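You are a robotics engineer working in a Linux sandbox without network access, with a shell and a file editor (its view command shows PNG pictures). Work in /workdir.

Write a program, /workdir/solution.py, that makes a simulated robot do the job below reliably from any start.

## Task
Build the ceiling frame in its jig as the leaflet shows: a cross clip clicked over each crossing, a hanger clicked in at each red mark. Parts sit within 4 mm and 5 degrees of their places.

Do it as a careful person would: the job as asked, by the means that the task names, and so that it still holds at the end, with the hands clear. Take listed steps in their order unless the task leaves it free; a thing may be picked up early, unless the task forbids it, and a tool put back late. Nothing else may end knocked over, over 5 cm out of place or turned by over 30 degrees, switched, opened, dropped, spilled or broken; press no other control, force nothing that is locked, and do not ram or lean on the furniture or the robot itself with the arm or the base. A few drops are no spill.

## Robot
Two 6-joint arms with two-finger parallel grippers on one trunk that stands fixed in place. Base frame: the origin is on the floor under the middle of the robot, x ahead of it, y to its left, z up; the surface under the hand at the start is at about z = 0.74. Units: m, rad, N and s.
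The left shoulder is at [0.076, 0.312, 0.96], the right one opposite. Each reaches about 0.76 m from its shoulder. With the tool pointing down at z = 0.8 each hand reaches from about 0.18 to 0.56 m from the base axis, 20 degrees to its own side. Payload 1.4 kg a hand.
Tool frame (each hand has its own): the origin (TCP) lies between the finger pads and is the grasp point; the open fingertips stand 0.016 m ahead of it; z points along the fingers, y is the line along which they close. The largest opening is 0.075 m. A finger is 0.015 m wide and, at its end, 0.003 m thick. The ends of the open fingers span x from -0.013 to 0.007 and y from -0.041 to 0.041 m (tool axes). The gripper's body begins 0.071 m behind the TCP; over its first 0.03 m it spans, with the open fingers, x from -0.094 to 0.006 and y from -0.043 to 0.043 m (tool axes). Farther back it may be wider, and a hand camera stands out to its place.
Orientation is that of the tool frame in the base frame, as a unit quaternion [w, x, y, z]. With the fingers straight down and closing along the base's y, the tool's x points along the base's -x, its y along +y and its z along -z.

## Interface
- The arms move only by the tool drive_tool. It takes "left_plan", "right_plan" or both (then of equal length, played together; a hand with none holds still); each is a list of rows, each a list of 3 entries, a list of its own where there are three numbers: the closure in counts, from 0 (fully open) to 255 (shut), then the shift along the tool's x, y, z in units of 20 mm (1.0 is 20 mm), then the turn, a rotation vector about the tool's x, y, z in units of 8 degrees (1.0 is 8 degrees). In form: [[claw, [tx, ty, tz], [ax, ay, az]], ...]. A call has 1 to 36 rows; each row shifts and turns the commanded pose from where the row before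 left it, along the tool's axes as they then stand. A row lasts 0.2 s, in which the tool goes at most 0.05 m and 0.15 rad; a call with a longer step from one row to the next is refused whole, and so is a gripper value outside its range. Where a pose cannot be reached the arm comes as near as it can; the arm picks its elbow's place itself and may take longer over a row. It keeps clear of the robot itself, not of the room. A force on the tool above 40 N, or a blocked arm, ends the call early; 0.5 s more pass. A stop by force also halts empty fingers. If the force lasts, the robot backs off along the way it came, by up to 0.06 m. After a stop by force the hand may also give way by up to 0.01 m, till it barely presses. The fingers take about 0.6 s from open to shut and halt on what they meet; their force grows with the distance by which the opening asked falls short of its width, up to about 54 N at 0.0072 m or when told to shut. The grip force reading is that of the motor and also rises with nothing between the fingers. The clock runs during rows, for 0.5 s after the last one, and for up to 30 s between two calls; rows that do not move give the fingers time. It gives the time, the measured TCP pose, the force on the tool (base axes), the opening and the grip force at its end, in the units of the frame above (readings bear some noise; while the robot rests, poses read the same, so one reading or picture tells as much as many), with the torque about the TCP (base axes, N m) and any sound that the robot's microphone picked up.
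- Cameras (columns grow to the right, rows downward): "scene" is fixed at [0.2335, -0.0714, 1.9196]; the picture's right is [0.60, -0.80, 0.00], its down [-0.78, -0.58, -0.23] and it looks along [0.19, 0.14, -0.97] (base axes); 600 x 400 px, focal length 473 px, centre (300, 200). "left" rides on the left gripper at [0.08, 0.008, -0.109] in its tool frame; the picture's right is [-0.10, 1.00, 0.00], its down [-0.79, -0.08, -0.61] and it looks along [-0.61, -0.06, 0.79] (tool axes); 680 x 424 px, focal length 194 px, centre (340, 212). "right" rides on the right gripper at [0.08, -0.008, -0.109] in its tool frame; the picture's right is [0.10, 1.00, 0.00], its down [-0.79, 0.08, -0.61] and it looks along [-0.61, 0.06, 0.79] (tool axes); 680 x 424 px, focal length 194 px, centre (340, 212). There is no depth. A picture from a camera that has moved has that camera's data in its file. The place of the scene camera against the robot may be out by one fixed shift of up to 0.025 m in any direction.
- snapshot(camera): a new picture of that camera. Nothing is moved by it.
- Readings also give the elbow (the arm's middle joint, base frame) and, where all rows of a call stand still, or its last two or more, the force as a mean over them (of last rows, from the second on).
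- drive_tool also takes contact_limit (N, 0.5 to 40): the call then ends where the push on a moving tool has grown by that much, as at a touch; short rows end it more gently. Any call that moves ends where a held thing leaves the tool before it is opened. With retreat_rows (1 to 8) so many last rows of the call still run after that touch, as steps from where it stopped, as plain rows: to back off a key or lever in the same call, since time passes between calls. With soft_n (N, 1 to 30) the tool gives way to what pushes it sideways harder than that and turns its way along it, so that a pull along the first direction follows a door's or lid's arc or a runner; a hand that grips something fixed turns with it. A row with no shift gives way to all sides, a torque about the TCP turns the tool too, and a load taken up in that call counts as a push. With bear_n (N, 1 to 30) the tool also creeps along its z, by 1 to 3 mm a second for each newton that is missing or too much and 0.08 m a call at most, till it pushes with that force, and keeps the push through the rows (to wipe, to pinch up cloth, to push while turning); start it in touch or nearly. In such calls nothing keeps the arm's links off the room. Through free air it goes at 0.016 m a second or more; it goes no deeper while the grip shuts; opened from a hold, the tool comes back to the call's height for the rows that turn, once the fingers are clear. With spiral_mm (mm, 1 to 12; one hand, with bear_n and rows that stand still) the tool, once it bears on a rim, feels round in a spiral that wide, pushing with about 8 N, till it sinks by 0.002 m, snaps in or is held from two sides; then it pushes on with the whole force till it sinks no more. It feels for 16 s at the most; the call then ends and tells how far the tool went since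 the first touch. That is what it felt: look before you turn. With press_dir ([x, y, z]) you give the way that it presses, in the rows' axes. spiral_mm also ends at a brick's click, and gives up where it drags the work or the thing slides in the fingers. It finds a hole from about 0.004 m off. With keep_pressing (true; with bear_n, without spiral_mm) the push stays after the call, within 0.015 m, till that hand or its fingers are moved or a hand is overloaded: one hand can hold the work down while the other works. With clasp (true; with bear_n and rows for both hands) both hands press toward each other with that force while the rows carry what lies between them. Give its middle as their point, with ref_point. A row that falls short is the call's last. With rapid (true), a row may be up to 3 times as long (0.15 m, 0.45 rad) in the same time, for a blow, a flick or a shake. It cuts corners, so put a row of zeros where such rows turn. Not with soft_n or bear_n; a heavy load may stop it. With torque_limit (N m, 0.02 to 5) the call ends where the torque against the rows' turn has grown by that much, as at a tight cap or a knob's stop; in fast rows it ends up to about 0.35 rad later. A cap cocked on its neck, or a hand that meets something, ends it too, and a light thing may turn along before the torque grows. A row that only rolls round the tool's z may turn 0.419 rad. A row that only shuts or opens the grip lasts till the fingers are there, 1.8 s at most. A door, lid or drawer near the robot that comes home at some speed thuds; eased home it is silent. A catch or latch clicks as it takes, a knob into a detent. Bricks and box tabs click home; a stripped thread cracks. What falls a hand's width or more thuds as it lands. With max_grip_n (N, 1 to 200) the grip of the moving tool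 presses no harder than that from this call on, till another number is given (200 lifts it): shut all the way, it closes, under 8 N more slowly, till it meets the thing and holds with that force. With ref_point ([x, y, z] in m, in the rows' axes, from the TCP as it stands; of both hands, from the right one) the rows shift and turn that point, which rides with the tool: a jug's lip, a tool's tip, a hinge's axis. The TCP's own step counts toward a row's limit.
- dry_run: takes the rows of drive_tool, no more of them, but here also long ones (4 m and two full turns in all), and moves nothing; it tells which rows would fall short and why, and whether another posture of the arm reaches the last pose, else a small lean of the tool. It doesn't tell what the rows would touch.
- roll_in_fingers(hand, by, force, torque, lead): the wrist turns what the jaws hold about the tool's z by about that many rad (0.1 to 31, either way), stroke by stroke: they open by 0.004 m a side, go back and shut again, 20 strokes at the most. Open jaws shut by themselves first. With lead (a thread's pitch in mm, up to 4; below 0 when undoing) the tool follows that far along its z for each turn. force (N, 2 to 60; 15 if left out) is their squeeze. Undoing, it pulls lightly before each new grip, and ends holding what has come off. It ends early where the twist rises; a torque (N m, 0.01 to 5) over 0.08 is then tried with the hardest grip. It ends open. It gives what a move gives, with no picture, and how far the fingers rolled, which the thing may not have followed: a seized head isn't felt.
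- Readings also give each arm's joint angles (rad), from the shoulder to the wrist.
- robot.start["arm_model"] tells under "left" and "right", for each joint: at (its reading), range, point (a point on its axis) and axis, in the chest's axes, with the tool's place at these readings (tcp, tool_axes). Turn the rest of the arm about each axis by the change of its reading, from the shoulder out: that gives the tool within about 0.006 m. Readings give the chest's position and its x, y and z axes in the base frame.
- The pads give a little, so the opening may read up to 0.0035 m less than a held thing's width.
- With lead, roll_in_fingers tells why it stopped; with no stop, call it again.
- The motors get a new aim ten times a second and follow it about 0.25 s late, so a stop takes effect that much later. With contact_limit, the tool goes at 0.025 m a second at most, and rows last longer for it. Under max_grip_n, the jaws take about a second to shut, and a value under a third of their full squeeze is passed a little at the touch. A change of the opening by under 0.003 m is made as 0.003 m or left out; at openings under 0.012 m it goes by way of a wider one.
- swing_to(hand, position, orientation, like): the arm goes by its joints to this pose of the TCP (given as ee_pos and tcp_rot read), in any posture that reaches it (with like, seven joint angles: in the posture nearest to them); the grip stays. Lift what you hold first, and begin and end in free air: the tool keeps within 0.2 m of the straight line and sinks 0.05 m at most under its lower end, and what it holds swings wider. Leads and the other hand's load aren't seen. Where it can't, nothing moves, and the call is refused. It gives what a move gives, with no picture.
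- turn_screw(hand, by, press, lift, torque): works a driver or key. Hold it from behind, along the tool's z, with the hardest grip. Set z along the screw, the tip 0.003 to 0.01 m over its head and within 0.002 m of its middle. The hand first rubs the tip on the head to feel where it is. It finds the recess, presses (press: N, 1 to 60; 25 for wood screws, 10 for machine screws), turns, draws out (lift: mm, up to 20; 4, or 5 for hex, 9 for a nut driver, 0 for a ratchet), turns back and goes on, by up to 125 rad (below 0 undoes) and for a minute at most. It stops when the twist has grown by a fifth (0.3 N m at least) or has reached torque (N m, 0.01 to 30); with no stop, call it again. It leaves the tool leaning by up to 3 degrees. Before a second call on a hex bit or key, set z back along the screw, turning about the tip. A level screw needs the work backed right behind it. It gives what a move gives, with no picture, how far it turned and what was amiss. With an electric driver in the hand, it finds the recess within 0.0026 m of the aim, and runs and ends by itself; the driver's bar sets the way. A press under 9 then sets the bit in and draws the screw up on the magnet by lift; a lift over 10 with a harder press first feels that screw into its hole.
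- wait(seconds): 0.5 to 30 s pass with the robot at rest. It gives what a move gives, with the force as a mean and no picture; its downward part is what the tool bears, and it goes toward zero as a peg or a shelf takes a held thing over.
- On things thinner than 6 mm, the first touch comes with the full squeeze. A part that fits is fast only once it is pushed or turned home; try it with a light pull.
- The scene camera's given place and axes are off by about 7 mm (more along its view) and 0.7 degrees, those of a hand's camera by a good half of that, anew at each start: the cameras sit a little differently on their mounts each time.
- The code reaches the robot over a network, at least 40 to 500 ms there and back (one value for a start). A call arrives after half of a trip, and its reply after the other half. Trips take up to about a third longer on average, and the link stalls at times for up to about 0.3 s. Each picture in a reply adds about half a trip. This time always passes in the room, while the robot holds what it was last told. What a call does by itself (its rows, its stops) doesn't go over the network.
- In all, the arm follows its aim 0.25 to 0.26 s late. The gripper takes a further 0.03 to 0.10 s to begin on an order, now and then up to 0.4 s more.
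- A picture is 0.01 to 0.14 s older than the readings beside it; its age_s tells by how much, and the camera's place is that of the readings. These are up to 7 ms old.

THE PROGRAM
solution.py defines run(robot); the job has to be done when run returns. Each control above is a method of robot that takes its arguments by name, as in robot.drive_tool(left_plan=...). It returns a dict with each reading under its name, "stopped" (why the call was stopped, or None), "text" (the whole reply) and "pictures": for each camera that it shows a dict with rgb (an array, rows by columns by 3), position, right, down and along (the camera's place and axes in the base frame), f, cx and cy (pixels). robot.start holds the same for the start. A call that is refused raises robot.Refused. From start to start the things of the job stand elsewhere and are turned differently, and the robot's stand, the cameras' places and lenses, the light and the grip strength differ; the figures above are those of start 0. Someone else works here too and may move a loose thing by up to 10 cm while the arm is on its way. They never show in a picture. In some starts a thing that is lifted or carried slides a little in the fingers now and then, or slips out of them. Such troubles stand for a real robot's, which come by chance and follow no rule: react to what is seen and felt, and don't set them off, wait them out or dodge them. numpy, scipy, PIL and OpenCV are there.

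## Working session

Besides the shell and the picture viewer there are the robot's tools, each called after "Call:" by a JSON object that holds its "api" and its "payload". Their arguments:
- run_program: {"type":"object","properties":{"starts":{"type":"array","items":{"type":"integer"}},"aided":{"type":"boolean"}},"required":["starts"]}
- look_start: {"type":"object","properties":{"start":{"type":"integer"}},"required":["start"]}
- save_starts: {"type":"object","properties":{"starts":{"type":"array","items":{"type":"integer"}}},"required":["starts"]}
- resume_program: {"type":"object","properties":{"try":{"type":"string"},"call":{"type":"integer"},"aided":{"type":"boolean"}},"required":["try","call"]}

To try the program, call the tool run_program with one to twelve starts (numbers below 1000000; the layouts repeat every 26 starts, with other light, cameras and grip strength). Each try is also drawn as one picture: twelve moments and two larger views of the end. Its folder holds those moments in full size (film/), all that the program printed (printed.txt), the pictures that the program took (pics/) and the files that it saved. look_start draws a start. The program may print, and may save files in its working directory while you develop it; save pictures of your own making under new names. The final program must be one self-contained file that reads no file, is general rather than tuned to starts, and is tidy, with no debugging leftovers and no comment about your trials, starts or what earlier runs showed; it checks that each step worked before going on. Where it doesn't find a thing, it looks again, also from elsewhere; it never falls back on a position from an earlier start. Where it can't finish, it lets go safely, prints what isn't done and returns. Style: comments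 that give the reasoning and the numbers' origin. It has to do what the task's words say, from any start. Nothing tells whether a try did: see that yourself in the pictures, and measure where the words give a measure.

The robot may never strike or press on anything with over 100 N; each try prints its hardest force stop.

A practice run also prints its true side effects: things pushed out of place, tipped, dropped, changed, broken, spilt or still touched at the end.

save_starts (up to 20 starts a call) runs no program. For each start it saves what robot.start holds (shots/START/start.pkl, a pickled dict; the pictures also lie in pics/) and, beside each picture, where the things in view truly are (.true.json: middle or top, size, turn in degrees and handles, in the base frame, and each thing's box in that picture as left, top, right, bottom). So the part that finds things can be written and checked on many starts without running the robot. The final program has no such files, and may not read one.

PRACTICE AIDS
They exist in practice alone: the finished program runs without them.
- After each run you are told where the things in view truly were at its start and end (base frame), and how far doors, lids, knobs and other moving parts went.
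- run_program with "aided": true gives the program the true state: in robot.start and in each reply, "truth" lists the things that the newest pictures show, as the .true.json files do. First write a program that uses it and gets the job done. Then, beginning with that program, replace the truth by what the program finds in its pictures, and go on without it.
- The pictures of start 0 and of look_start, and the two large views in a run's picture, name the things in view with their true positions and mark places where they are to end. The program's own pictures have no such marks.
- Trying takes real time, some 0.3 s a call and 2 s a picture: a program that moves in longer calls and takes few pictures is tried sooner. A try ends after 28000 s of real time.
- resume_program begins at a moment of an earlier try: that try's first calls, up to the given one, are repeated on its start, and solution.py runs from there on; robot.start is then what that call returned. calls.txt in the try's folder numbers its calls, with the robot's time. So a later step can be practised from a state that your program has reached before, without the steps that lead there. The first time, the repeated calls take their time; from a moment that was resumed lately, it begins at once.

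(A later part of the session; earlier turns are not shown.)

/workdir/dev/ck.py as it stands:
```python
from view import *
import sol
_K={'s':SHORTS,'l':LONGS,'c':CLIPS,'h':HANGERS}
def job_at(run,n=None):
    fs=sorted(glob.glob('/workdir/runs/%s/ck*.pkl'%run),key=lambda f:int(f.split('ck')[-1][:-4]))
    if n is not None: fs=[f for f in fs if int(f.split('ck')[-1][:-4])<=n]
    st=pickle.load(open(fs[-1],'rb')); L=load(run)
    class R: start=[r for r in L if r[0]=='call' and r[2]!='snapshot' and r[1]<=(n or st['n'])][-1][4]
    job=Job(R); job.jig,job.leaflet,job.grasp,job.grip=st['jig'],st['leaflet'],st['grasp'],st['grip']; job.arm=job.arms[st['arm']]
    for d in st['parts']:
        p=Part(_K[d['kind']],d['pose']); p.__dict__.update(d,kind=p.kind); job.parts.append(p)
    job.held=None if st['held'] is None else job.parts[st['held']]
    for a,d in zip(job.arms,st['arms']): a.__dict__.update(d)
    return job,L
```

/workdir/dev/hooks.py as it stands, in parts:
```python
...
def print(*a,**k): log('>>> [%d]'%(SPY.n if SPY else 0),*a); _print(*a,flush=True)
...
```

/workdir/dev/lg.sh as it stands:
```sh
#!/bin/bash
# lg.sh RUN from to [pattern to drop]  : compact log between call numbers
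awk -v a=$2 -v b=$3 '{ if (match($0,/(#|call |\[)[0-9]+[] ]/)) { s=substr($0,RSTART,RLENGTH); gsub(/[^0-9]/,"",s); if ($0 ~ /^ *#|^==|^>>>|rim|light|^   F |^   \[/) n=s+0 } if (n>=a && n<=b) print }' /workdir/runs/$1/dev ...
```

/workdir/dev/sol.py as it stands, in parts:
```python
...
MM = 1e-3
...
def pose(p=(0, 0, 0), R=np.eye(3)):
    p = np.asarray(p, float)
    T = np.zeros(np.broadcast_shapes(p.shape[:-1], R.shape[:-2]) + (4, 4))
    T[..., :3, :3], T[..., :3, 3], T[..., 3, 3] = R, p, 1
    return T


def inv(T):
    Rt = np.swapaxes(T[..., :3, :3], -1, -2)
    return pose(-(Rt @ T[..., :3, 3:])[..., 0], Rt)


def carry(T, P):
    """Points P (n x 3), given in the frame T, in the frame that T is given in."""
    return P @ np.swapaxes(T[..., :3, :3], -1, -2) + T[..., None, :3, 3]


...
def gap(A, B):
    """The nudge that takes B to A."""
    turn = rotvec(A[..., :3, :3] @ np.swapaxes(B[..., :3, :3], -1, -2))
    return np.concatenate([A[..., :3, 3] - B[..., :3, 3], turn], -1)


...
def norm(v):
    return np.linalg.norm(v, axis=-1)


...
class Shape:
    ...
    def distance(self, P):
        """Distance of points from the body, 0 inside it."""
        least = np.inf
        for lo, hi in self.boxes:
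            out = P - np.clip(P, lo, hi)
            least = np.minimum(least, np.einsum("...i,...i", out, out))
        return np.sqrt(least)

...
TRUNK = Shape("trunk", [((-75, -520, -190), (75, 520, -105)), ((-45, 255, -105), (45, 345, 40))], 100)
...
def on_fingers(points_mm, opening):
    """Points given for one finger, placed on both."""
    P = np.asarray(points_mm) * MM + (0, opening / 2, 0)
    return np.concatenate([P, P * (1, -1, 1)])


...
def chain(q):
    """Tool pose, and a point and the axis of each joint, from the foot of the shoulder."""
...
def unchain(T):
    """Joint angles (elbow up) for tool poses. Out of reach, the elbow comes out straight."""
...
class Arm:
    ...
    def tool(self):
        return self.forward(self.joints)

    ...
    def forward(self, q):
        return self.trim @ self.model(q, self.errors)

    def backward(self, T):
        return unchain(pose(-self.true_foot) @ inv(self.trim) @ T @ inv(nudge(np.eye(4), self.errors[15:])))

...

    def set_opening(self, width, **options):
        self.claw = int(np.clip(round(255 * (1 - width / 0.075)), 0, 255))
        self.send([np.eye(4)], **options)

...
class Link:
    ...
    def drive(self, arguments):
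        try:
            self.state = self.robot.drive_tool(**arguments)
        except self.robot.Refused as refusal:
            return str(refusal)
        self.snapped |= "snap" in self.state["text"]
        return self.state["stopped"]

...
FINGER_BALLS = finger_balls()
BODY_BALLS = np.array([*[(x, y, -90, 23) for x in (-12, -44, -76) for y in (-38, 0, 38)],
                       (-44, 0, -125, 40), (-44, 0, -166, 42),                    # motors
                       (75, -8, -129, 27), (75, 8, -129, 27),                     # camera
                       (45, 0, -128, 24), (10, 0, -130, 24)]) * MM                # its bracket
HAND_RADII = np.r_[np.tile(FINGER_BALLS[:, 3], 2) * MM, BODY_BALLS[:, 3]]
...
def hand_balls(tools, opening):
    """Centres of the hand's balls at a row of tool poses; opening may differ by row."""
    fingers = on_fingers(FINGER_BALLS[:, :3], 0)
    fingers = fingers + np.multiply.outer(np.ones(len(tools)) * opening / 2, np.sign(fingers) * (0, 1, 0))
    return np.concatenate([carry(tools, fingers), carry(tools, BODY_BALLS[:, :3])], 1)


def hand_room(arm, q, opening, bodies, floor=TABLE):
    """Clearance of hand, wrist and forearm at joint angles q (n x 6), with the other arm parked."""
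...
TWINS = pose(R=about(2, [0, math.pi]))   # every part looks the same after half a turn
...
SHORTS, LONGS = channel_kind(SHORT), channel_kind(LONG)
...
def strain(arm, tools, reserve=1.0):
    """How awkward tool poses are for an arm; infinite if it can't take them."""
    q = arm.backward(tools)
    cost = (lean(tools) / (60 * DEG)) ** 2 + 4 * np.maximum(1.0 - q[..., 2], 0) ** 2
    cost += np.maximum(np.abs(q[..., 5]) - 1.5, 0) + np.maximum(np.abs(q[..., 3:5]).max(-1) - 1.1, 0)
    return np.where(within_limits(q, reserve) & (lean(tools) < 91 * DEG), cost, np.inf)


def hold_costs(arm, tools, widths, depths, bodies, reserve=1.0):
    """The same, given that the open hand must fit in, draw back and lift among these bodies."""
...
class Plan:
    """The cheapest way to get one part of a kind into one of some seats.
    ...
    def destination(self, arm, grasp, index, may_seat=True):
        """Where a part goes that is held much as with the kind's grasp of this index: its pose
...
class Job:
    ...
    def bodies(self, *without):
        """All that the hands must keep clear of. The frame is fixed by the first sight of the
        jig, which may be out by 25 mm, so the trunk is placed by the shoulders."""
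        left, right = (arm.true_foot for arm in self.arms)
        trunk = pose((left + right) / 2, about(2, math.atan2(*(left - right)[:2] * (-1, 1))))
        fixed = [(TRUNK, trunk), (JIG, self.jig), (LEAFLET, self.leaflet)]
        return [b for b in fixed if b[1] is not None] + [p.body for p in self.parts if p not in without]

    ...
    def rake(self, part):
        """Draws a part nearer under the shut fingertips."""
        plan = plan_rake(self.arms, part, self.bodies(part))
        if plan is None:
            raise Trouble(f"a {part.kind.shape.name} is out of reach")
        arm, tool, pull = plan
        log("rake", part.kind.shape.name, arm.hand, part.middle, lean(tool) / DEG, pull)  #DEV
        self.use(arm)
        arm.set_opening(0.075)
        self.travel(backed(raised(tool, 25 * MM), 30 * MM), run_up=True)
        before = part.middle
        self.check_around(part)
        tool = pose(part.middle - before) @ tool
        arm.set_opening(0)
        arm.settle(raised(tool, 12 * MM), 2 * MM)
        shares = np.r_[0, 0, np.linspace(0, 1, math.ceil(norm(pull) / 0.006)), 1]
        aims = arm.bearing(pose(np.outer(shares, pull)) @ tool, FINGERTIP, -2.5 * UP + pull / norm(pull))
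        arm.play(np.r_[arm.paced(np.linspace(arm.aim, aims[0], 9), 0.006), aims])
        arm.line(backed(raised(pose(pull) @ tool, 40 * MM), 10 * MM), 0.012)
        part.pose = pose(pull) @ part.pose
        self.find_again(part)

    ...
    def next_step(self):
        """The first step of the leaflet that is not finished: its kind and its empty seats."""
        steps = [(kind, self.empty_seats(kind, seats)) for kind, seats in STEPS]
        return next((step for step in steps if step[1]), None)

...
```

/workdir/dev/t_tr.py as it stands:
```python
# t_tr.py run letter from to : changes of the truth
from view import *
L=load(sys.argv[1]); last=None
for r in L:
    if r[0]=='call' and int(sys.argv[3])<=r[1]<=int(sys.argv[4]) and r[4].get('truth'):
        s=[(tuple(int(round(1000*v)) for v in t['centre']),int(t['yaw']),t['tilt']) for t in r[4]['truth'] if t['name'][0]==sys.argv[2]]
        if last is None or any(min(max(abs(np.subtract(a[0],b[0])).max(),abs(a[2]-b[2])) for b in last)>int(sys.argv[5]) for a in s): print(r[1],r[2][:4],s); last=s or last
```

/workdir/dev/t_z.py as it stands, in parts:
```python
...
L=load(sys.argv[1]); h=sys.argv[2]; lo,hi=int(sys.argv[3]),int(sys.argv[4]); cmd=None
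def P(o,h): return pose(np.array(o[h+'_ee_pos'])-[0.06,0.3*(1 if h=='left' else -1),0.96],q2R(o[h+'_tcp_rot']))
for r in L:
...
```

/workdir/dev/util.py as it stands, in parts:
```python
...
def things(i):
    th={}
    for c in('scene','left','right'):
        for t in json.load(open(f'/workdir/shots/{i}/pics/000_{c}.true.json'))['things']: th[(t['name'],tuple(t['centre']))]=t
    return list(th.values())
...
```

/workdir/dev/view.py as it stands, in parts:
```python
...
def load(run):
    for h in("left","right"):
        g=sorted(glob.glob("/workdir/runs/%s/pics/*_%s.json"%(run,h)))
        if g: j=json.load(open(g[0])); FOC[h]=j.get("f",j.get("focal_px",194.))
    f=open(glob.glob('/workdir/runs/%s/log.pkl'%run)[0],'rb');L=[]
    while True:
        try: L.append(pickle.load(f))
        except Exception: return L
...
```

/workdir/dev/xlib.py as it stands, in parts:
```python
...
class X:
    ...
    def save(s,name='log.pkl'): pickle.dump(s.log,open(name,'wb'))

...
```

```bash
cd /workdir && dev/lg.sh 016_start15 50 90 | head -50; echo; dev/lg.sh 016_start22 670 700 | head -50
```

```text
 #52 part short  sc 0.94 seen 0.63 odd 1.1 [0.9 -3.3 0.5] [-0.2 0. 0.]
 #52 part short  sc 0.86 seen 0.48 odd 1.5 [0.1 -1. -1.1] [-0.1 -0. 0.1]
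 #52 part short  sc 0.82 seen 0.28 odd 2.0 [1.3 -3.4 -0.2] [0.3 -0. 0.2]
 #54 part short  sc 0.93 seen 0.54 odd 0.9 [-0. -0.8 0.1] [-0.2 -0.2 0.1]
 #58 held short  sc 0.92 seen 0.46 odd 0.7 [0.7 -0.1 0.3] [-0.5 0.2 0.2]
picked 0.0465 [1.8 -0.2 -1.3 -0.2 -0.2 -0.1]
to seat [0. 0. 12.] up 1.0 lean 0
 #60 held short  sc 0.90 seen 0.48 odd 0.6 [-0.5 -0. -2.2] [-0.4 2.3 0.1]
 aim [-3.1 0.7 0.8 -0.2 2.5 -0.3] worst 3.4 6.1 seat [0. 0.]
 #62 held short  sc 0.91 seen 0.48 odd 0.3 [-0.2 0.1 -0.1] [0.2 0.1 0.]
 aim [-0.8 0.1 0. 0.1 0.1 0.3] worst 1.2 0.3 seat [0. 0.]
== call 62 t 134 : aimed, seated 0/15
 rim 10 [63] [0.1 0.1 0.6] [0.2 0.2 0.] F [0.1 -0.7 0.] M [-0.01 -0.31 -0.02] 0.0465
 light [64] [0.2 -0. 0.2] [0.2 0.1 0.] F [1.5 -0.7 2.9] M [-0.06 0.04 0.01] 0.0465
 #65 held short  sc 0.91 seen 0.47 odd 0.2 [0.2 0. 0.4] [0.1 -0.4 0.]
 seen [-0.4 -0.5 0.7 0.3 -0.3 -0.2] 1.0 1.4
 #69 part short  sc 0.92 seen 0.59 odd 0.8 [-0. -0.4 0.1] [-0.2 0.1 -0.2]
 inspect [0.8 0.3]
== call 69 t 145 : advanced, seated 1/15
picking short  left [0.515, 0.476, 0.749] lean 8 [-60. 0. 12.]
 #72 part short  sc 0.91 seen 0.65 odd 1.7 [1.2 -0.8 1.5] [-0.1 0. -0.4]
 #75 part short  sc 0.90 seen 0.54 odd 1.3 [-1. 0.9 -0.6] [-0.3 -0.1 0.2]
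 #79 held short  sc 0.84 seen 0.46 odd 1.7 [0.4 -0.6 0.2] [-1.1 -0.1 0.3]
picked 0.0467 [-1.7 0.2 -2.7 1.1 0.6 -0.]
>>> [79] Trouble: no place for the held short 
>>> [81] Trouble: no place for the held short 
>>> [83] Trouble: no place for the held short 
>>> [85] Trouble: no place for the held short 
>>> [86] Trouble: no place for the held short 
>>> [87] Trouble: no place for the held short 
>>> [88] Trouble: no place for the held short 
>>> [89] Trouble: no place for the held short 
>>> [90] Trouble: no place for the held short 

 #672 part clip sc 0.55 seen 0.85 odd 5.7 [2.9 0.7 -0.8] [-1.7 -0.6 3.5]
>>> [672] Trouble: a clip is not where it was
== call 680 t 1390 : found again, seated 8/15
 truth err [('l', 4), ('l', 1), ('s', 2), ('s', 8), ('s', 7), ('c', 5), ('c', 7), ('h', 22), ('h', 22), ('h', 20), ('h', 20), ('c', 19), ('c', 15), ('c', 8), ('c', 22)]
picking clip left [0.202, 0.454, 0.763] lean 47 [0. 0. 21.]
 #683 part clip sc 0.82 seen 0.41 odd 3.5 [-0.7 0.2 -5.9] [-1.3 1.4 -0.8]
 #683 part clip sc 0.72 seen 0.59 odd 2.2 [-1.5 2.2 1.5] [-0.5 -0.3 0.3]
 #685 part clip sc 0.73 seen 0.47 odd 1.1 [-0.4 0.9 -0.6] [0.1 -0.2 0.8]
 #690 held clip sc 0.68 seen 0.47 odd 4.4 [1.7 2.9 -0.6] [-4.3 -0.6 1.]
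 #690 held clip sc 0.77 seen 0.32 odd 3.3 [-0.8 -3.5 30.2] [9.5 3.3 -0.3]
picked 0.051 [4.3 5.8 27.9 -9.9 -1.4 0.2]
to stopover [84. 419. 25.] up 0.0 lean 55
 #692 held clip sc 0.61 seen 0.32 odd 2.6 [2.2 1. -3.8] [-1.5 0.4 -2.1]
 #692 held clip sc 0.78 seen 0.18 odd 1.6 [-3.8 3.8 13.2] [6. 1.8 0.1]
>>> [692] Trouble: a clip has slid in the fingers
>>> [694] Trouble: no place for the held clip
>>> [696] Trouble: no place for the held clip
>>> [697] Trouble: no place for the held clip
>>> [698] Trouble: no place for the held clip
>>> [699] Trouble: no place for the held clip
>>> [700] Trouble: no place for the held clip
```

```bash
cd /workdir/dev && export OMP_NUM_THREADS=1 OPENBLAS_NUM_THREADS=1 && python - <<'E'
from ck import *
job,L=job_at('016_start15',79)
f=[r for r in L if r[0]=='fit' and r[1]==79 and r[2]!='jig'][0]
grasp=inv(f[7])@f[3]; part=min(job.parts,key=lambda p:norm(p.pose[:2,3]-f[7][:2,3])); job.held=part
kind=SHORTS; seats=job.next_step()[1]; arm=job.arms[0]
k=norm(gap(kind.grasps,grasp)/np.repeat([.03,.4],3)).argmin(); print(k,gap(grasp,kind.grasps[k]))
for S in seats:
  for t in TWINS:
    T=(S@t@grasp)[None]; q=arm.backward(T)
    print(strain(arm,T,.5),hand_room(arm,q,0.055,job.bodies(part)),hand_room(arm,q,0.047,job.bodies(part)),hand_room(arm,arm.backward((S@t@kind.grasps[k])[None]),0.055,job.bodies(part)))
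pl=Plan(job.arms,job.jig,kind,seats,job.bodies(part)); print(pl.destination(arm,grasp,k,True),len(pl.places))
E
```

```text
62 [-0.    0.   -0.    0.02  0.01 -0.  ]
[0.01] [-0.] [-0.] [0.]
[inf] [-0.] [-0.] [0.]
[0.01] [-0.] [-0.] [0.]
[inf] [-0.] [-0.] [0.]
None 394
```

```bash
cd /workdir/dev && export OMP_NUM_THREADS=1 OPENBLAS_NUM_THREADS=1 && python - <<'E'
from ck import *
import sol
job,L=job_at('016_start15',79)
f=[r for r in L if r[0]=='fit' and r[1]==79 and r[2]!='jig'][0]
grasp=inv(f[7])@f[3]; part=min(job.parts,key=lambda p:norm(p.pose[:2,3]-f[7][:2,3])); job.held=part
kind=SHORTS; seats=job.next_step()[1]; arm=job.arms[0]; k=62
pl=Plan(job.arms,job.jig,kind,seats,job.bodies(part)); print(pl.destination(arm,grasp,k,True),len(pl.places),pl.checked.sum())
places=np.concatenate([pl.places@t for t in TWINS])
tips = (carry(places @ grasp, on_fingers(FINGER_BALLS[:, :3], kind.widths[k] + 8 * MM))[..., 2]- HAND_RADII[:-len(BODY_BALLS)]).min(1)
fall = np.maximum(np.tile(pl.tops, 2) + 1.5 * MM - tips, 0); places[:,2,3]+=fall
print(fall[:5]*1000, np.isfinite(strain(arm,places@grasp,.7)).sum())
one=slice(k,k+1)
print(np.isfinite(hold_costs(arm, places @ grasp, kind.widths[one], kind.depths[one], pl.bodies, 0.7)).sum())
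q=arm.backward(places@grasp); ok=np.isfinite(strain(arm,places@grasp,.7))
print(np.percentile(hand_room(arm,q[ok],.055,pl.bodies)*1000,[0,25,50,75,100]), arm.trim, gap(arm.forward(q[ok][0]),(places@grasp)[ok][0])*1000)
E
```

```text
None 394 80
[1.81 1.81 1.81 1.81 1.81] 446
443
[-2.81  1.5   1.5   1.5   1.5 ] [[ 1.  0. -0.  0.]
 [-0.  1. -0.  0.]
 [ 0.  0.  1. -0.]
 [ 0.  0.  0.  1.]] [0. 0. 0. 0. 0. 0.]
```

```bash
cd /workdir/dev && export OMP_NUM_THREADS=1 OPENBLAS_NUM_THREADS=1 && cat > t_oor.py <<'E'
from ck import *
for run in sys.argv[1:]:
    L=load(run); prev=None
    for r in L:
        if r[0]=='call' and r[2]=='drive_tool':
            t=r[4]['text']
            if 'out of reach' in t or 'leant' in t or 'force on the tool passed' in t:
                hand='left' if 'left_plan' in r[3] else 'right'; st=r[4]; side=1 if hand=='left' else -1
                T=pose(st[hand+'_ee_pos'],q2R(st[hand+'_tcp_rot'])); q=unchain(pose((-.06,-.3*side,-.96))@T)
                B=hand_balls(T[None],st[hand+'_opening'])[0]; d=TRUNK.distance(carry(inv(pose((.06,0,.96))),B))-HAND_RADII
                msg=[l for l in t.split('\n') if 'out of reach' in l or 'leant' in l or 'passed' in l]
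                print(run,r[1],hand[0],'rows',len(r[3][hand+'_plan']),T[:3,3].round(3),'q',q.round(2),'trunk %.0f ball %d'%(d.min()*1000,d.argmin()-len(d)),msg[0][-105:].replace('the arm would meet','').replace('as far as the arm can',''))
E
python t_oor.py $(cd ../runs; ls -d 016*) | cut -c1-230
```

```text
016_start1 7 r rows 13 [ 0.34 -0.03  0.9 ] q [ 0.79  0.52  1.45  1.03  0.02 -0.08] trunk 176 ball -95 hed : row 9 (row 9:  the other arm; short by 0.01 m and 0.122 rad)
016_start1 9 r rows 11 [ 0.52 -0.08  0.93] q [ 0.47  1.1   0.33  1.48 -0.06 -0.45] trunk 327 ball -3 as the arm can: row 10 (row 10: joint 4 at its end (1 is at the shoulder); short by 0.01 m and 0.017 rad)
016_start1 11 r rows 17 [ 0.51 -0.08  0.92] q [ 0.47  1.12  0.33  1.49 -0.06 -0.46] trunk 328 ball -3  as the arm can: row 1 (row 1: joint 4 at its end (1 is at the shoulder); short by 0.006 m and 0.052 rad)
016_start1 15 r rows 27 [ 0.48 -0.18  0.93] q [0.25 0.93 0.68 1.53 0.05 0.3 ] trunk 286 ball -4 as the arm can: row 27 (row 27: joint 4 at its end (1 is at the shoulder); short by 0.01 m and 0.052 rad)
016_start1 17 r rows 26 [ 0.48 -0.12  0.93] q [ 0.46  0.97  0.61  1.52  0.07 -0.39] trunk 298 ball -3 s the arm can: row 18 (row 18: joint 4 at its end (1 is at the shoulder); short by 0.004 m and 0.017 rad)
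016_start1 19 r rows 35 [ 0.3  -0.26  0.92] q [ 0.34 -0.25  2.31  0.98  0.01 -2.05] trunk 87 ball -7 s the arm can: row 13 (row 13: joint 6 at its end (1 is at the shoulder); short by 0.014 m and 0.087 rad)
016_start10 382 l rows 36 [ 0.29 -0.01  0.86] q [-1.29  0.43  2.11  0.44 -0.64  1.78] trunk 19 ball -9 s far as the arm can: row 31 (row 31:  the robot's body; short by 0.016 m and 0.07 rad)
016_start10 383 l rows 1 [ 0.29 -0.01  0.85] q [-1.29  0.43  2.11  0.44 -0.64  1.78] trunk 19 ball -9 : row 1 (row 1:  the robot's body; short by 0.006 m and 0.017 rad)
016_start10 385 l rows 7 [ 0.29 -0.01  0.85] q [-1.29  0.43  2.11  0.44 -0.64  1.78] trunk 19 ball -9  : row 1 (row 1:  the robot's body; short by 0.012 m and 0.07 rad)
016_start10 386 l rows 7 [ 0.29 -0.01  0.85] q [-1.29  0.43  2.11  0.43 -0.64  1.78] trunk 19 ball -9  : row 1 (row 1:  the robot's body; short by 0.013 m and 0.07 rad)
016_start10 388 l rows 7 [ 0.29 -0.01  0.85] q [-1.29  0.43  2.11  0.43 -0.64  1.78] trunk 19 ball -9  : row 1 (row 1:  the robot's body; short by 0.013 m and 0.07 rad)
016_start10 389 l rows 7 [ 0.29 -0.01  0.85] q [-1.29  0.43  2.11  0.43 -0.64  1.78] trunk 19 ball -9  : row 1 (row 1:  the robot's body; short by 0.012 m and 0.07 rad)
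016_start10 390 l rows 7 [ 0.29 -0.01  0.85] q [-1.29  0.43  2.11  0.44 -0.64  1.78] trunk 19 ball -9 : row 1 (row 1:  the robot's body; short by 0.004 m and 0.017 rad)
016_start10 392 l rows 7 [ 0.29 -0.    0.85] q [-1.29  0.43  2.11  0.46 -0.64  1.77] trunk 17 ball -9 d : row 1 (row 1:  the robot's body; short by 0.003 m and 0.0 rad)
016_start2 7 r rows 13 [0.36 0.01 0.9 ] q [0.79 0.61 1.33 1.02 0.07 0.39] trunk 176 ball -3  : row 13 (row 13:  the other arm; short by 0.003 m and 0.035 rad)
016_start2 502 r rows 5 [ 0.31 -0.14  0.77] q [0.92 0.44 2.4  0.22 0.89 1.41] trunk 14 ball -4 d : row 4 (row 4:  the robot's body; short by 0.009 m and 0.0 rad)
016_start2 843 l rows 5 [ 0.29 -0.15  0.82] q [-1.21  0.62  2.01 -0.4  -0.46 -0.33] trunk 9 ball -4 d : row 5 (row 5:  the robot's body; short by 0.004 m and 0.0 rad)
016_start2 1175 r rows 5 [ 0.32 -0.16  0.78] q [ 0.78  0.33  2.8  -0.69  0.68  0.61] trunk 12 ball -4 d : row 3 (row 3:  the robot's body; short by 0.008 m and 0.0 rad)
016_start2 2455 r rows 36 [ 0.61 -0.33  0.76] q [-0.15  1.11  1.08  0.69 -0.07  1.43] trunk 390 ball -15 ssed its limit at 40 N (the readings are from after the stop); the commanded pose is now the measured one
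016_start2 2683 r rows 36 [ 0.61 -0.33  0.76] q [-0.15  1.12  1.05  0.72 -0.07  1.43] trunk 391 ball -15 ssed its limit at 40 N (the readings are from after the stop); the commanded pose is now the measured one
016_start22 98 l rows 1 [0.26 0.31 0.76] q [ 0.06  0.23  2.56  0.26  0.03 -0.01] trunk 19 ball -3 d : row 1 (row 1:  the robot's body; short by 0.003 m and 0.0 rad)
016_start22 393 r rows 20 [ 0.23 -0.19  0.8 ] q [ 0.54  0.06  2.56  0.57 -0.32 -1.59] trunk 27 ball -61 : row 15 (row 15:  the robot's body; short by 0.009 m and 0.0 rad)
016_start22 395 r rows 7 [ 0.23 -0.19  0.8 ] q [ 0.54  0.06  2.55  0.57 -0.32 -1.59] trunk 27 ball -61 : row 1 (row 1:  the robot's body; short by 0.011 m and 0.017 rad)
016_start22 396 r rows 7 [ 0.23 -0.19  0.8 ] q [ 0.54  0.06  2.55  0.57 -0.32 -1.59] trunk 27 ball -61 d : row 2 (row 2:  the robot's body; short by 0.003 m and 0.0 rad)
016_start22 419 r rows 9 [ 0.53 -0.37  0.97] q [-0.14  0.94  0.48  1.51  0.15  0.42] trunk 318 ball -4  as the arm can: row 2 (row 2: joint 4 at its end (1 is at the shoulder); short by 0.006 m and 0.017 rad)
016_start22 421 r rows 14 [ 0.53 -0.38  0.96] q [-0.14  0.96  0.45  1.52  0.15  0.39] trunk 319 ball -4  as the arm can: row 1 (row 1: joint 4 at its end (1 is at the shoulder); short by 0.009 m and 0.035 rad)
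016_start22 423 r rows 18 [ 0.54 -0.37  0.97] q [-0.13  0.98  0.4   1.53  0.15  0.36] trunk 320 ball -4  as the arm can: row 1 (row 1: joint 4 at its end (1 is at the shoulder); short by 0.007 m and 0.035 rad)
016_start22 425 r rows 20 [ 0.54 -0.41  0.98] q [-0.16  0.98  0.35  1.53  0.14 -0.34] trunk 315 ball -3 s the arm can: row 18 (row 18: joint 4 at its end (1 is at the shoulder); short by 0.006 m and 0.017 rad)
016_start22 429 r rows 16 [ 0.36 -0.41  0.96] q [-0.35 -0.21  2.15  0.86 -0.21 -2.05] trunk 149 ball -7 as the arm can: row 13 (row 13: joint 6 at its end (1 is at the shoulder); short by 0.038 m and 0.14 rad)
016_start22 431 r rows 30 [ 0.36 -0.41  0.96] q [-0.35 -0.21  2.15  0.86 -0.21 -2.06] trunk 149 ball -7 r as the arm can: row 1 (row 1: joint 6 at its end (1 is at the shoulder); short by 0.008 m and 0.07 rad)
016_start22 668 l rows 32 [0.19 0.45 0.83] q [ 0.41  0.26  2.35  0.79 -0.32  1.01] trunk 30 ball -53  : row 7 (row 7:  the robot's body; short by 0.003 m and 0.07 rad)
016_start3 549 r rows 6 [ 0.35 -0.33  0.82] q [-0.67  1.03  1.85  1.16 -1.12  0.57] trunk 126 ball -5 the right forearm leant on something, up to 8 N
016_start3 550 r rows 5 [ 0.35 -0.33  0.82] q [-0.67  1.04  1.83  1.19 -1.1   0.58] trunk 128 ball -5 the right forearm leant on something, up to 14 N
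016_start3 551 r rows 5 [ 0.35 -0.33  0.83] q [-0.67  1.04  1.83  1.19 -1.1   0.58] trunk 128 ball -5 the right forearm leant on something, up to 14 N
016_start3 553 r rows 5 [ 0.34 -0.36  0.83] q [-0.77  1.07  1.73  1.37 -1.02  0.46] trunk 116 ball -5 the right forearm leant on something, up to 6 N
016_start3 580 r rows 7 [ 0.22 -0.35  0.79] q [-0.91  0.54  2.4   0.7  -0.45  0.62] trunk 10 ball -9 : row 1 (row 1:  the robot's body; short by 0.015 m and 0.017 rad)
016_start3 584 r rows 2 [ 0.22 -0.32  0.76] q [-0.84  0.65  2.47  0.5  -0.49  0.7 ] trunk 10 ball -9 ssed its limit at 40 N (the readings are from after the stop); the commanded pose is now the measured one
016_start6 1620 l rows 26 [0.2  0.5  1.06] q [ 0.8   0.01  1.51  1.52 -0.27 -0.1 ] trunk 168 ball -4  as the arm can: row 2 (row 2: joint 4 at its end (1 is at the shoulder); short by 0.005 m and 0.017 rad)
016_start6 2049 r rows 5 [ 0.29 -0.11  0.79] q [1.07 0.59 2.11 0.75 0.99 1.86] trunk 9 ball -4 d : row 4 (row 4:  the robot's body; short by 0.006 m and 0.0 rad)
016_start6 2477 r rows 5 [ 0.29 -0.08  0.84] q [ 1.23  0.8   1.83  1.04  0.86 -0.94] trunk 16 ball -5 d : row 5 (row 5:  the robot's body; short by 0.008 m and 0.0 rad)
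016_start6 2547 r rows 5 [ 0.33 -0.1   0.83] q [ 1.    0.23  2.56 -0.27  0.92  0.87] trunk 15 ball -4 d : row 5 (row 5:  the robot's body; short by 0.007 m and 0.0 rad)
016_start7 544 r rows 2 [ 0.31 -0.12  0.82] q [ 0.71  0.08  2.87 -0.74  0.18  0.16] trunk 14 ball -3 d : row 2 (row 2:  the robot's body; short by 0.013 m and 0.0 rad)
```

```bash
cd /workdir && dev/lg.sh 016_start3 520 600 | cut -c1-150 | head -90; cd dev; python t_tr.py 016_start3 c 520 600 0.003 | head -30
```

```text
 #520 held hanger sc 0.77 seen 0.41 odd 0.4 [0.3 -0.1 1.2] [0.2 0.1 -0.1]
 #526 part hanger sc 0.62 seen 0.49 odd 3.9 [-0.9 -11.4 -0.4] [-0.2 -0.6 0.5]
== call 526 t 907 : advanced, seated 13/15
picking hanger right [0.226, -0.257, 0.753] lean 38 [0. 0. 45.]
 #529 part hanger sc 0.69 seen 0.63 odd 1.1 [1.3 0.6 -0.7] [0.1 -0.2 -0.9]
 #529 part hanger sc 0.87 seen 0.40 odd 1.0 [1.3 0.5 0.6] [-0.1 -0. 1.]
 #531 part hanger sc 0.64 seen 0.63 odd 1.4 [0.3 -0.2 -0.2] [-0.3 -0.3 0.2]
 opening 0.0256 0.014 False
>>> [534] Trouble: the fingers did not close on a hanger
picking hanger right [0.288, -0.335, 0.753] lean 21 [-3. 0. 75.]
 #538 part hanger sc 0.91 seen 0.67 odd 2.0 [7.8 4.2 0.1] [-0.2 0.2 -0.1]
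 #538 part hanger sc 0.56 seen 0.72 odd 4.0 [-0.6 -1.1 -2.7] [0.6 -0.2 0.6]
 #540 part hanger sc 0.91 seen 0.67 odd 0.9 [0.4 0.1 -0.5] [-0.2 0. -0.1]
 #546 held hanger sc 0.86 seen 0.25 odd 2.2 [-0.1 0.5 0.1] [0.3 0.8 -0.5]
picked 0.011 [1.6 0.6 -0.6 -0.5 0.2 0.5]
to stopover [26. -390. 0.] up 1.0 lean 75
 #548 held hanger sc 0.89 seen 0.24 odd 1.1 [-1. 0.3 0.5] [0.5 0.3 -0.8]
 [549] the right forearm leant on something, up to 8 N
 [550] the right forearm leant on something, up to 14 N
 [551] the right forearm leant on something, up to 14 N
 [553] the right forearm leant on something, up to 6 N
 #554 part hanger sc 0.87 seen 0.67 odd 2.8 [-4.4 -1. 0.1] [0.1 -0.2 6.7]
== call 554 t 957 : advanced, seated 13/15
picking hanger right [0.358, -0.301, 0.793] lean 0 [0. 0. 60.]
 #557 part hanger sc 0.92 seen 0.57 odd 0.8 [-0. 0.5 -0.5] [0. -0.1 2.3]
 #560 part hanger sc 0.90 seen 0.67 odd 0.8 [-0.5 0.1 -0.5] [-0.1 0.1 0.8]
 #564 held hanger sc 0.91 seen 0.42 odd 2.5 [-0.9 0.4 1.1] [0.1 -0.5 -0.5]
picked 0.011 [-0.6 -0.4 -2.3 0.9 0.4 0.1]
to seat [-60. -62. 31.] up 1.0 lean 1
 #566 held hanger sc 0.85 seen 0.50 odd 1.2 [-0.9 0.1 -1.7] [0.7 0.6 1.1]
 #566 part long  sc 0.87 seen 0.21 odd 1.7 [0.6 -0.9 -0.6] [-0.3 -2.3 0.2]
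 aim [0.6 -0.7 -2. 0.1 1.2 0.8] worst 1.3 2.4 seat [-0.7 0.4]
== call 566 t 980 : aimed, seated 13/15
 rim 17 [567] [-0.1 -1.4 4.4] [-0.8 -0.4 0.4] F [-0.6 -0.1 -0.9] M [-0.02 -0.01 0.01] 0.011
 rim 5 [568] [1.1 -1.2 1.8] [-0.6 -0.7 0.3] F [0.7 0.5 6.2] M [-0.02 0.01 0.02] 0.011
 light [569] [0.9 -1.2 1.7] [-0.5 -0.6 0.3] F [1.7 1.2 5.5] M [-0. 0.04 0.01] 0.011
 #570 held hanger sc 0.80 seen 0.40 odd 1.0 [0.3 0.1 0.7] [0.6 -0.3 -0.7]
 seen [0.7 -0.8 2.9 -0.1 -0.9 -0.2] 1.2 3.2
 F 8 [571] [0.1 -0.9 1.9] [-0.1 -0.7 -0.2] F [-0.3 -0.9 10.1] M [-0. 0.02 -0.01] 0.011
 F 13 [572] [0.1 -1. 1.] [-0.1 -0.7 -0.] F [-0.4 0. 14.2] M [-0. 0.06 0.] 0.011
 [573] heard: snap
 F 18 [573] [-1.1 -1.1 -0.2] [-0.3 -0.4 0.2] F [0.3 -1.4 18.7] M [0.35 0.09 -0.01] 0.011
== call 576 t 997 : advanced, seated 14/15
picking hanger right [0.227, -0.256, 0.753] lean 38 [0. 3. 90.]
 #579 part hanger sc 0.70 seen 0.66 odd 3.6 [-0. 1. -4.2] [0.1 -0.1 -0.5]
 [580] right hand out of reach, approached as far as the arm can: row 1 (row 1: the arm would meet the robot's body; short by 0.015 m and 0.017 rad)
 #582 part hanger sc 0.61 seen 0.51 odd 0.6 [0.4 -0.7 -0.1] [0. -0.1 -0.5]
 [584] stopped in row 2 (right hand): the force on the tool passed its limit at 40 N (the readings are from after the stop); the commanded pose is now
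>>> [584] Trouble: stopped in row 2 (right hand): the force on the tool passed its limit at 40 N (the readings are from after the stop); the commanded
picking hanger right [0.227, -0.256, 0.753] lean 38 [0. 0. 45.]
 #588 part hanger sc 0.68 seen 0.63 odd 1.7 [-0.6 0.3 1.7] [-0.2 -0.2 0.8]
 #590 part hanger sc 0.61 seen 0.50 odd 1.5 [0.8 -1.3 0.5] [-0.3 -0. -0.4]
 #594 held hanger sc 0.43 seen 0.33 odd 3.3 [-2. -0.6 3.2] [-1. -1.2 0.6]
 #594 held hanger sc 0.69 seen 0.39 odd 1.9 [-0.4 3.9 0.4] [9. 2.5 0.3]
picked 0.0112 [-1.6 7. 3.2 -9.1 0.5 3.3]
to stopover [61. -333. 21.] up -0.1 lean 29
 #597 held hanger sc 0.60 seen 0.24 odd 1.0 [-0.8 0.1 -3.4] [1.9 2.5 -0.4]
 #597 held hanger sc 0.63 seen 0.32 odd 2.0 [1.1 4.6 12.7] [-2.7 -5.4 2.1]
>>> [597] Trouble: a hanger has slid in the fingers
to stopover [-111. -250. 21.] up -0.1 lean 24
520 snap [((286, -350, 753), -138, 96), ((223, -266, 786), 92, 88), ((394, 138, 825), -90, 0), ((394, 13, 825), -91, 0)]Traceback (most recent call last):
  File "/workdir/dev/t_tr.py", line 7, in <module>
    if last is None or any(min(max(abs(np.subtract(a[0],b[0])).max(),abs(a[2]-b[2])) for b in last)>int(sys.argv[5]) for a in s): print(r[1],r[2][:4],s); last=s or last
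                       ~~~^^^^^^^^^^^^^^^^^^^^^^^^^^^^^^^^^^^^^^^^^^^^^^^^^^^^^^^^^^^^^^^^^^^^^^^^^^^^^^^^^^^^^^^^^^^^^^^^^^^^^^
  File "/workdir/dev/t_tr.py", line 7, in <genexpr>
    if last is None or any(min(max(abs(np.subtract(a[0],b[0])).max(),abs(a[2]-b[2])) for b in last)>int(sys.argv[5]) for a in s): print(r[1],r[2][:4],s); last=s or last
                                                                                                    ~~~^^^^^^^^^^^^^
ValueError: invalid literal for int() with base 10: '0.003'
```

```bash
cd /workdir/dev && export OMP_NUM_THREADS=1 OPENBLAS_NUM_THREADS=1 && python - <<'E'
from ck import *
np.set_printoptions(precision=3)
job,L=job_at('016_start3',554)
a=job.arms[1]
for r in L:
    if r[0]=='call' and 547<=r[1]<=553 and r[2]=='drive_tool':
        job.link.state=r[4]; q=a.joints; T,P,A=chain(q); print(r[1],(P[2:5]+a.true_foot).ravel(),a.tool[:3,3],r[4]['right_force'],r[4]['right_elbow'])
print([ (t['name'][:6],t['centre'],t['size']) for t in things(3) if t['name'][0] not in 'slg'])
print(job.link.state['text'])
E
python view.py 016_start3 548r 554r
```

```text
547 [ 0.261 -0.436  1.104  0.357 -0.512  0.884  0.311 -0.476  0.838] [ 0.361 -0.309  0.836] [-0.2, 1.5, 0.2] [0.249, -0.4518, 1.101]
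549 [ 0.264 -0.437  1.099  0.358 -0.511  0.877  0.312 -0.475  0.831] [ 0.359 -0.307  0.828] [-1.2, -0.4, 0.2] [0.2527, -0.453, 1.0959]
550 [ 0.265 -0.438  1.097  0.361 -0.513  0.875  0.314 -0.476  0.831] [ 0.359 -0.307  0.828] [-1.0, -0.7, 3.3] [0.2539, -0.454, 1.094]
551 [ 0.265 -0.438  1.097  0.361 -0.513  0.877  0.314 -0.476  0.832] [ 0.36  -0.307  0.829] [-0.4, -0.1, 0.7] [0.2532, -0.454, 1.0939]
552 [ 0.265 -0.438  1.098  0.361 -0.512  0.877  0.314 -0.476  0.832] [ 0.36  -0.307  0.829] [-1.6, -0.4, 0.8] [0.2532, -0.454, 1.0939]
553 [ 0.252 -0.46   1.09   0.35  -0.553  0.876  0.303 -0.509  0.839] [ 0.348 -0.34   0.838] [-0.4, 0.8, -0.1] [0.2401, -0.4759, 1.087]
[('ceilin', [0.286, -0.35, 0.753], [0.032, 0.036, 0.105]), ('ceilin', [0.272, -0.458, 0.753], [0.032, 0.036, 0.105]), ('ceilin', [0.369, -0.436, 0.753], [0.032, 0.036, 0.105]), ('ceilin', [0.587, -0.375, 0.753], [0.032, 0.036, 0.105])]
t: 956.8
left_ee_pos: [0.2198, 0.5001, 0.972]
left_tcp_rot: [0.02, -0.41, 0.912, 0.0]
left_force: [-0.3, -0.2, -0.1]
left_torque: [0.0, -0.04, -0.02]
left_opening: 0.0352
left_gripper_force: 0.0
left_joint angles: [-0.901, 0.073, 0.0, 1.775, 1.257, 1.552, -0.054]
left_elbow: [0.0851, 0.3311, 1.2229]
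right_ee_pos: [0.3414, -0.3622, 0.8352]
right_tcp_rot: [-0.361, 0.636, 0.479, 0.486]
right_force: [-0.4, 0.8, -0.1]
right_torque: [0.01, 0.04, -0.03]
right_opening: 0.0352
right_gripper_force: 0.0
right_joint angles: [-0.773, 1.07, 0.0, 1.735, 1.372, 0.552, 0.461]
right_elbow: [0.2401, -0.4759, 1.087]
right joints allow a turn about the tool's z of: [1.571, -2.618]
the right forearm leant on something, up to 6 N
chest position: [0.0001, 0.0001, 0.96]
chest axes: [[1.0, 0.0, 0.0], [0.0, 1.0, 0.0], [0.0, 0.0, 1.0]]
```

View /workdir/v/a.png

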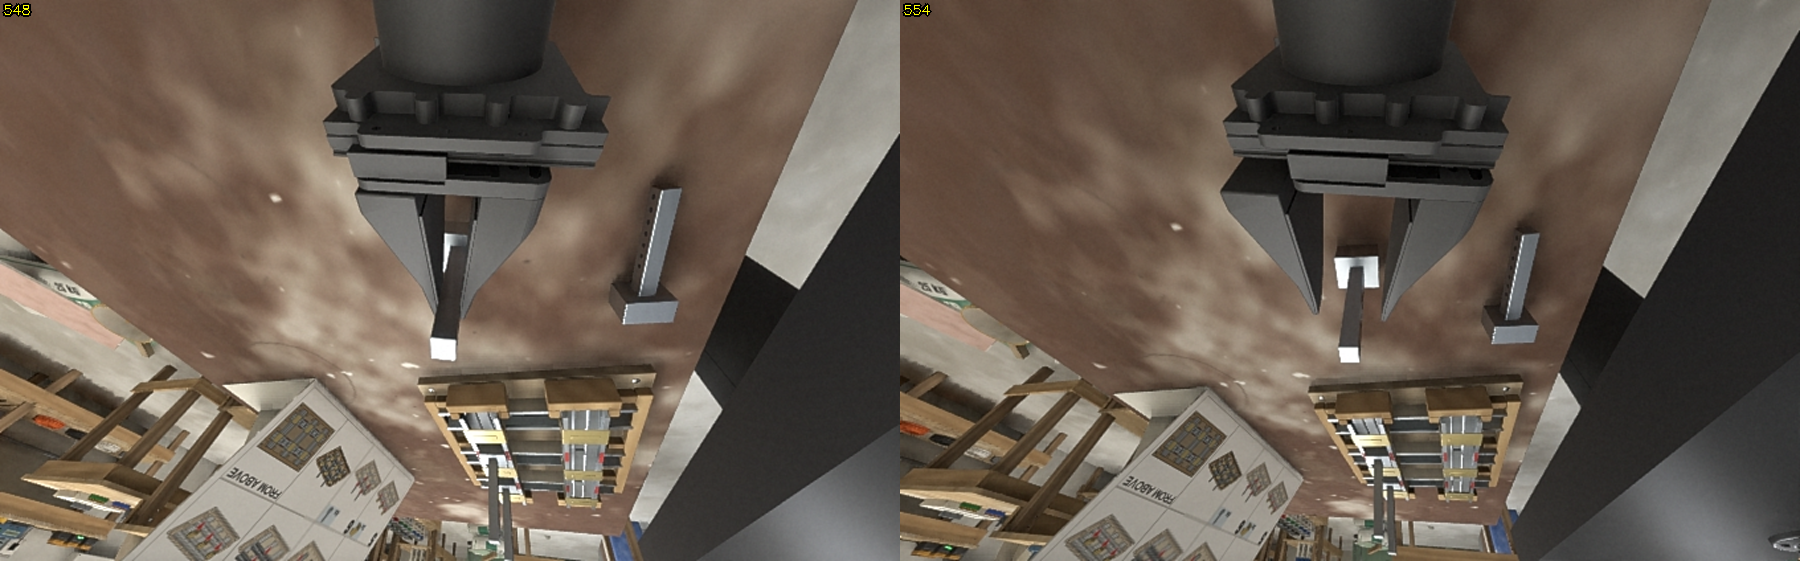

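```bash
cd /workdir && ls runs/016_start3 runs/016_start3/film | head -60 | tr '\n' ' '; python - <<'E'
from PIL import Image
import glob
fs=sorted(glob.glob('/workdir/runs/016_start3/film/*'))
ims=[Image.open(f).convert('RGB') for f in fs]; print([i.size for i in ims])
sel=[ims[k] for k in (3,8,10,len(ims)-1)]
w,h=max(i.size[0] for i in sel),max(i.size[1] for i in sel)
M=Image.new('RGB',(2*w,2*h))
for k,i in enumerate(sel): M.paste(i,(k%2*w,k//2*h))
M.save('/workdir/v/a.png')
E
```

```text
runs/016_start3: calls.txt ck110.pkl ck126.pkl ck133.pkl ck148.pkl ck155.pkl ck171.pkl ck178.pkl ck194.pkl ck205.pkl ck216.pkl ck229.pkl ck232.pkl ck237.pkl ck247.pkl ck271.pkl ck282.pkl ck296.pkl ck304.pkl ck307.pkl ck318.pkl ck338.pkl ck343.pkl ck346.pkl ck356.pkl ck367.pkl ck377.pkl ck397.pkl ck410.pkl ck421.pkl ck440.pkl ck452.pkl ck462.pkl ck480.pkl ck49.pkl ck498.pkl ck508.pkl ck526.pkl ck554.pkl ck566.pkl ck576.pkl ck607.pkl ck626.pkl ck643.pkl ck65.pkl ck656.pkl ck662.pkl ck670.pkl ck673.pkl ck683.pkl ck72.pkl ck85.pkl ck92.pkl ck99.pkl dev.txt film film.png log.pkl pics [(640, 400), (640, 400), (640, 400), (640, 400), (640, 400), (640, 400), (640, 400), (640, 400), (640, 400), (640, 400), (640, 400), (640, 400)]
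```

View /workdir/v/a.png

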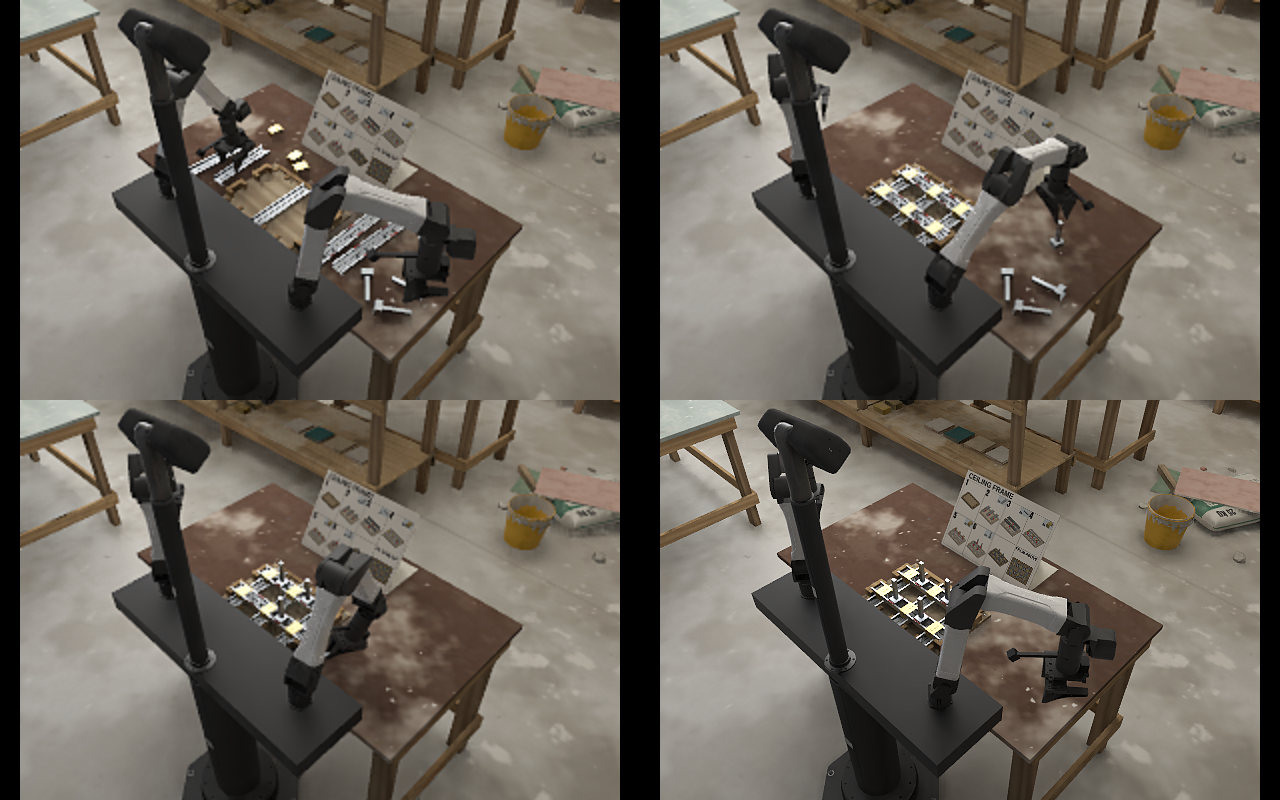

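```bash
cd /workdir && for r in runs/016_*; do echo $r; grep -A14 "^rake" $r/dev.txt | grep -E "^rake|found again|^picking|Trouble" | cut -c1-140 | sed 's/real.*MB)//' | head -14; done
```

```text
runs/016_start1
rake clip left [0.66 0.04 0.75] 40.000000000000014 [-0.05  0.13  0.  ]
runs/016_start10
runs/016_start15
runs/016_start2
rake hanger right [ 0.62 -0.34  0.75] 20.00000000000001 [-0.16  0.    0.  ]
rake hanger right [ 0.62 -0.35  0.75] 20.00000000000001 [-0.16  0.    0.  ]
rake hanger right [ 0.62 -0.35  0.75] 20.00000000000001 [-0.16  0.    0.  ]
rake hanger right [ 0.62 -0.34  0.75] 20.00000000000001 [-0.16  0.    0.  ]
rake hanger right [ 0.62 -0.34  0.75] 20.00000000000001 [-0.16  0.    0.  ]
rake hanger right [ 0.62 -0.34  0.75] 20.00000000000001 [-0.16  0.    0.  ]
rake hanger right [ 0.62 -0.35  0.75] 20.00000000000001 [-0.16  0.    0.  ]
rake hanger right [ 0.62 -0.34  0.75] 20.00000000000001 [-0.16  0.    0.  ]
rake hanger right [ 0.62 -0.34  0.75] 20.00000000000001 [-0.16  0.    0.  ]
rake hanger right [ 0.62 -0.35  0.75] 20.00000000000001 [-0.16  0.    0.  ]
rake hanger right [ 0.62 -0.35  0.75] 20.00000000000001 [-0.16  0.    0.  ]
rake hanger right [ 0.62 -0.34  0.75] 20.00000000000001 [-0.16  0.    0.  ]
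rake hanger right [ 0.62 -0.34  0.75] 20.00000000000001 [-0.16  0.    0.  ]
rake hanger right [ 0.62 -0.34  0.75] 20.00000000000001 [-0.16  0.    0.  ]
runs/016_start22
runs/016_start3
runs/016_start6
rake short channel left [0.62 0.61 0.75] 40.000000000000014 [-0.14 -0.08  0.  ]
runs/016_start7
```

```bash
cd /workdir && cat runs/016_*/dev.txt | grep -E "^(picking hanger|to seat| +rim 17|picked)" | awk '/^picking hanger/{h=1;arm=$3} /^picked/{op=$2} /rim 17/{gsub(/[\[\]]/," "); print arm, op, $4,$5,$6,$7,$8,$9}' | head -60; grep -h -B1 -A3 "picking clip.*2[16]\.\]" runs/016_start[137]/dev.txt | grep -c picked; cat runs/016_*/dev.txt | awk '/^picking clip/{p=$0} /^picked/{if(p!=""){print $2, $0; p=""}} /^picking [^c]/{p=""}' | cut -d' ' -f1 | sort | uniq -c | sort -k2 | tr '\n' ';'
```

```text
right 0.014 -1.1 -0.4 2. -0.4 0.4 -0.3
left 0.014 -0.7 0.6 3. 0.1 0.7 0.1
right 0.014 0.4 -1. 2.3 -0.9 0.2 0.1
right 0.0111 -0. -3.6 0.8 -1.1 -0.1 -0.1
left 0.014 -0.9 0.6 2.5 0.1 0.4 0.2
left 0.011 -0.7 0.6 2.3 -0. 0.4 -0.4
left 0.011 -2.7 0.6 18.4 -0.4 0.9 0.2
left 0.011 -0.6 1. 5. 0. 0.7 -0.3
left 0.011 0.6 0.6 18.2 0.3 -0.4 -0.3
left 0.011 -1.9 -0.2 3.7 -0.3 0.9 -0.3
left 0.011 -1. -0.6 4.4 -0.2 0.5 0.2
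left 0.014 -0.1 -0.6 4.8 -0.5 0.2 0.1
right 0.011 -0.2 -1.8 1.8 -0.7 -0.3 -0.1
left 0.011 -1.8 2.4 4.7 0.3 0.3 -0.2
right 0.011 -0.1 -1.4 4.4 -0.8 -0.4 0.4
right 0.011 0.6 -1.9 3.6 -0.8 -0.5 0.1
right 0.011 -3.8 1.1 16.9 0.3 0.8 -0.3
right 0.011 -2.8 2.3 17.4 0.7 0.7 -0.3
right 0.011 -0.8 0.7 2.5 -1. -0.4 0.2
left 0.0112 -0.6 0.6 2.9 -0. 0.8 0.
left 0.0112 1. 2.8 5.2 0.4 0.3 -0.1
left 0.0112 -2. -0.3 17.2 -0.8 0.8 0.2
left 0.0112 -2.5 -1.1 17.3 -0.7 0.6 -0.1
left 0.0112 -0.1 1.1 4.3 0.2 0.2 -0.4
left 0.0112 0.1 1. 2.8 0.4 0.3 -0.
left 0.0112 -2.1 -0.5 15.6 -0.2 0.2 -0.
left 0.0112 -3.1 0.3 2.9 0.1 0.9 -0.1
left 0.0112 0.1 -1.1 5.4 -0.4 0.2 -0.2
left 0.0142 -1.8 1.3 5.1 -0. 0.4 0.1
left 0.0142 -2.2 0.4 5.3 -0.1 0.6 0.3
left 0.0142 -2.4 0.9 17.3 -0.4 0.8 0.2
left 0.0142 -0.3 1. 5. 0.1 0.3 -0.3
left 0.0142 1.3 1.2 17.9 0.1 -0.6 -0.5
left 0.0112 -2.1 -1.3 15.4 -0.1 1. 0.2
left 0.0112 -0.9 0.1 5.8 -0.2 0.1 -0.2
left 0.0112 -3.1 -0.5 16.4 -0.3 1.1 -0.1
left 0.0112 -0.8 -0.6 7. -0.2 0.6 -0.1
0
      4 0.0347;     22 0.0349;     12 0.035;      6 0.0351;      1 0.0352;      1 0.0354;      1 0.0508;      5 0.0509;      9 0.051;     33 0.0511;     14 0.0512;     14 0.0513;      1 0.0516;      3 0.0518;
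```

```bash
cd /workdir && grep -h "^picked\|   opening" runs/016_*/dev.txt | tr -d '[]' | awk '/opening/{print;next} {m=0; for(i=6;i<=8;i++){v=$i<0?-$i:$i; if(v>m)m=v} if(m>6) print}' | head -50
```

```text
   opening 0.0599 0.036000000000000004 False
   opening 0.0 0.036000000000000004 True
picked 0.0352 -1.8 -1.2 -3.3 -0.7  1.8 18.8
   opening 0.0598 0.036000000000000004 False
picked 0.0513  -1.   30.4   8.8 -42.8   0.6  -0.2
picked 0.051  4.3  5.8 27.9 -9.9 -1.4  0.2
picked 0.0112 -1.8 12.3  2.4 -7.3  0.4  0.7
   opening 0.0256 0.014 False
picked 0.0112 -1.6  7.   3.2 -9.1  0.5  3.3
picked 0.0351 -22.3  -1.1   5.6  -0.2 -23.9   2.8
picked 0.0511   2.8  21.4   1.5 -16.6   0.3   4.2
picked 0.0349  -1.1   1.6  -3.4   1.    1.6 -14.9
picked 0.0518  0.3  0.7 16.1 41.4 -3.1 -2.1
   opening 0.0209 0.014 True
```

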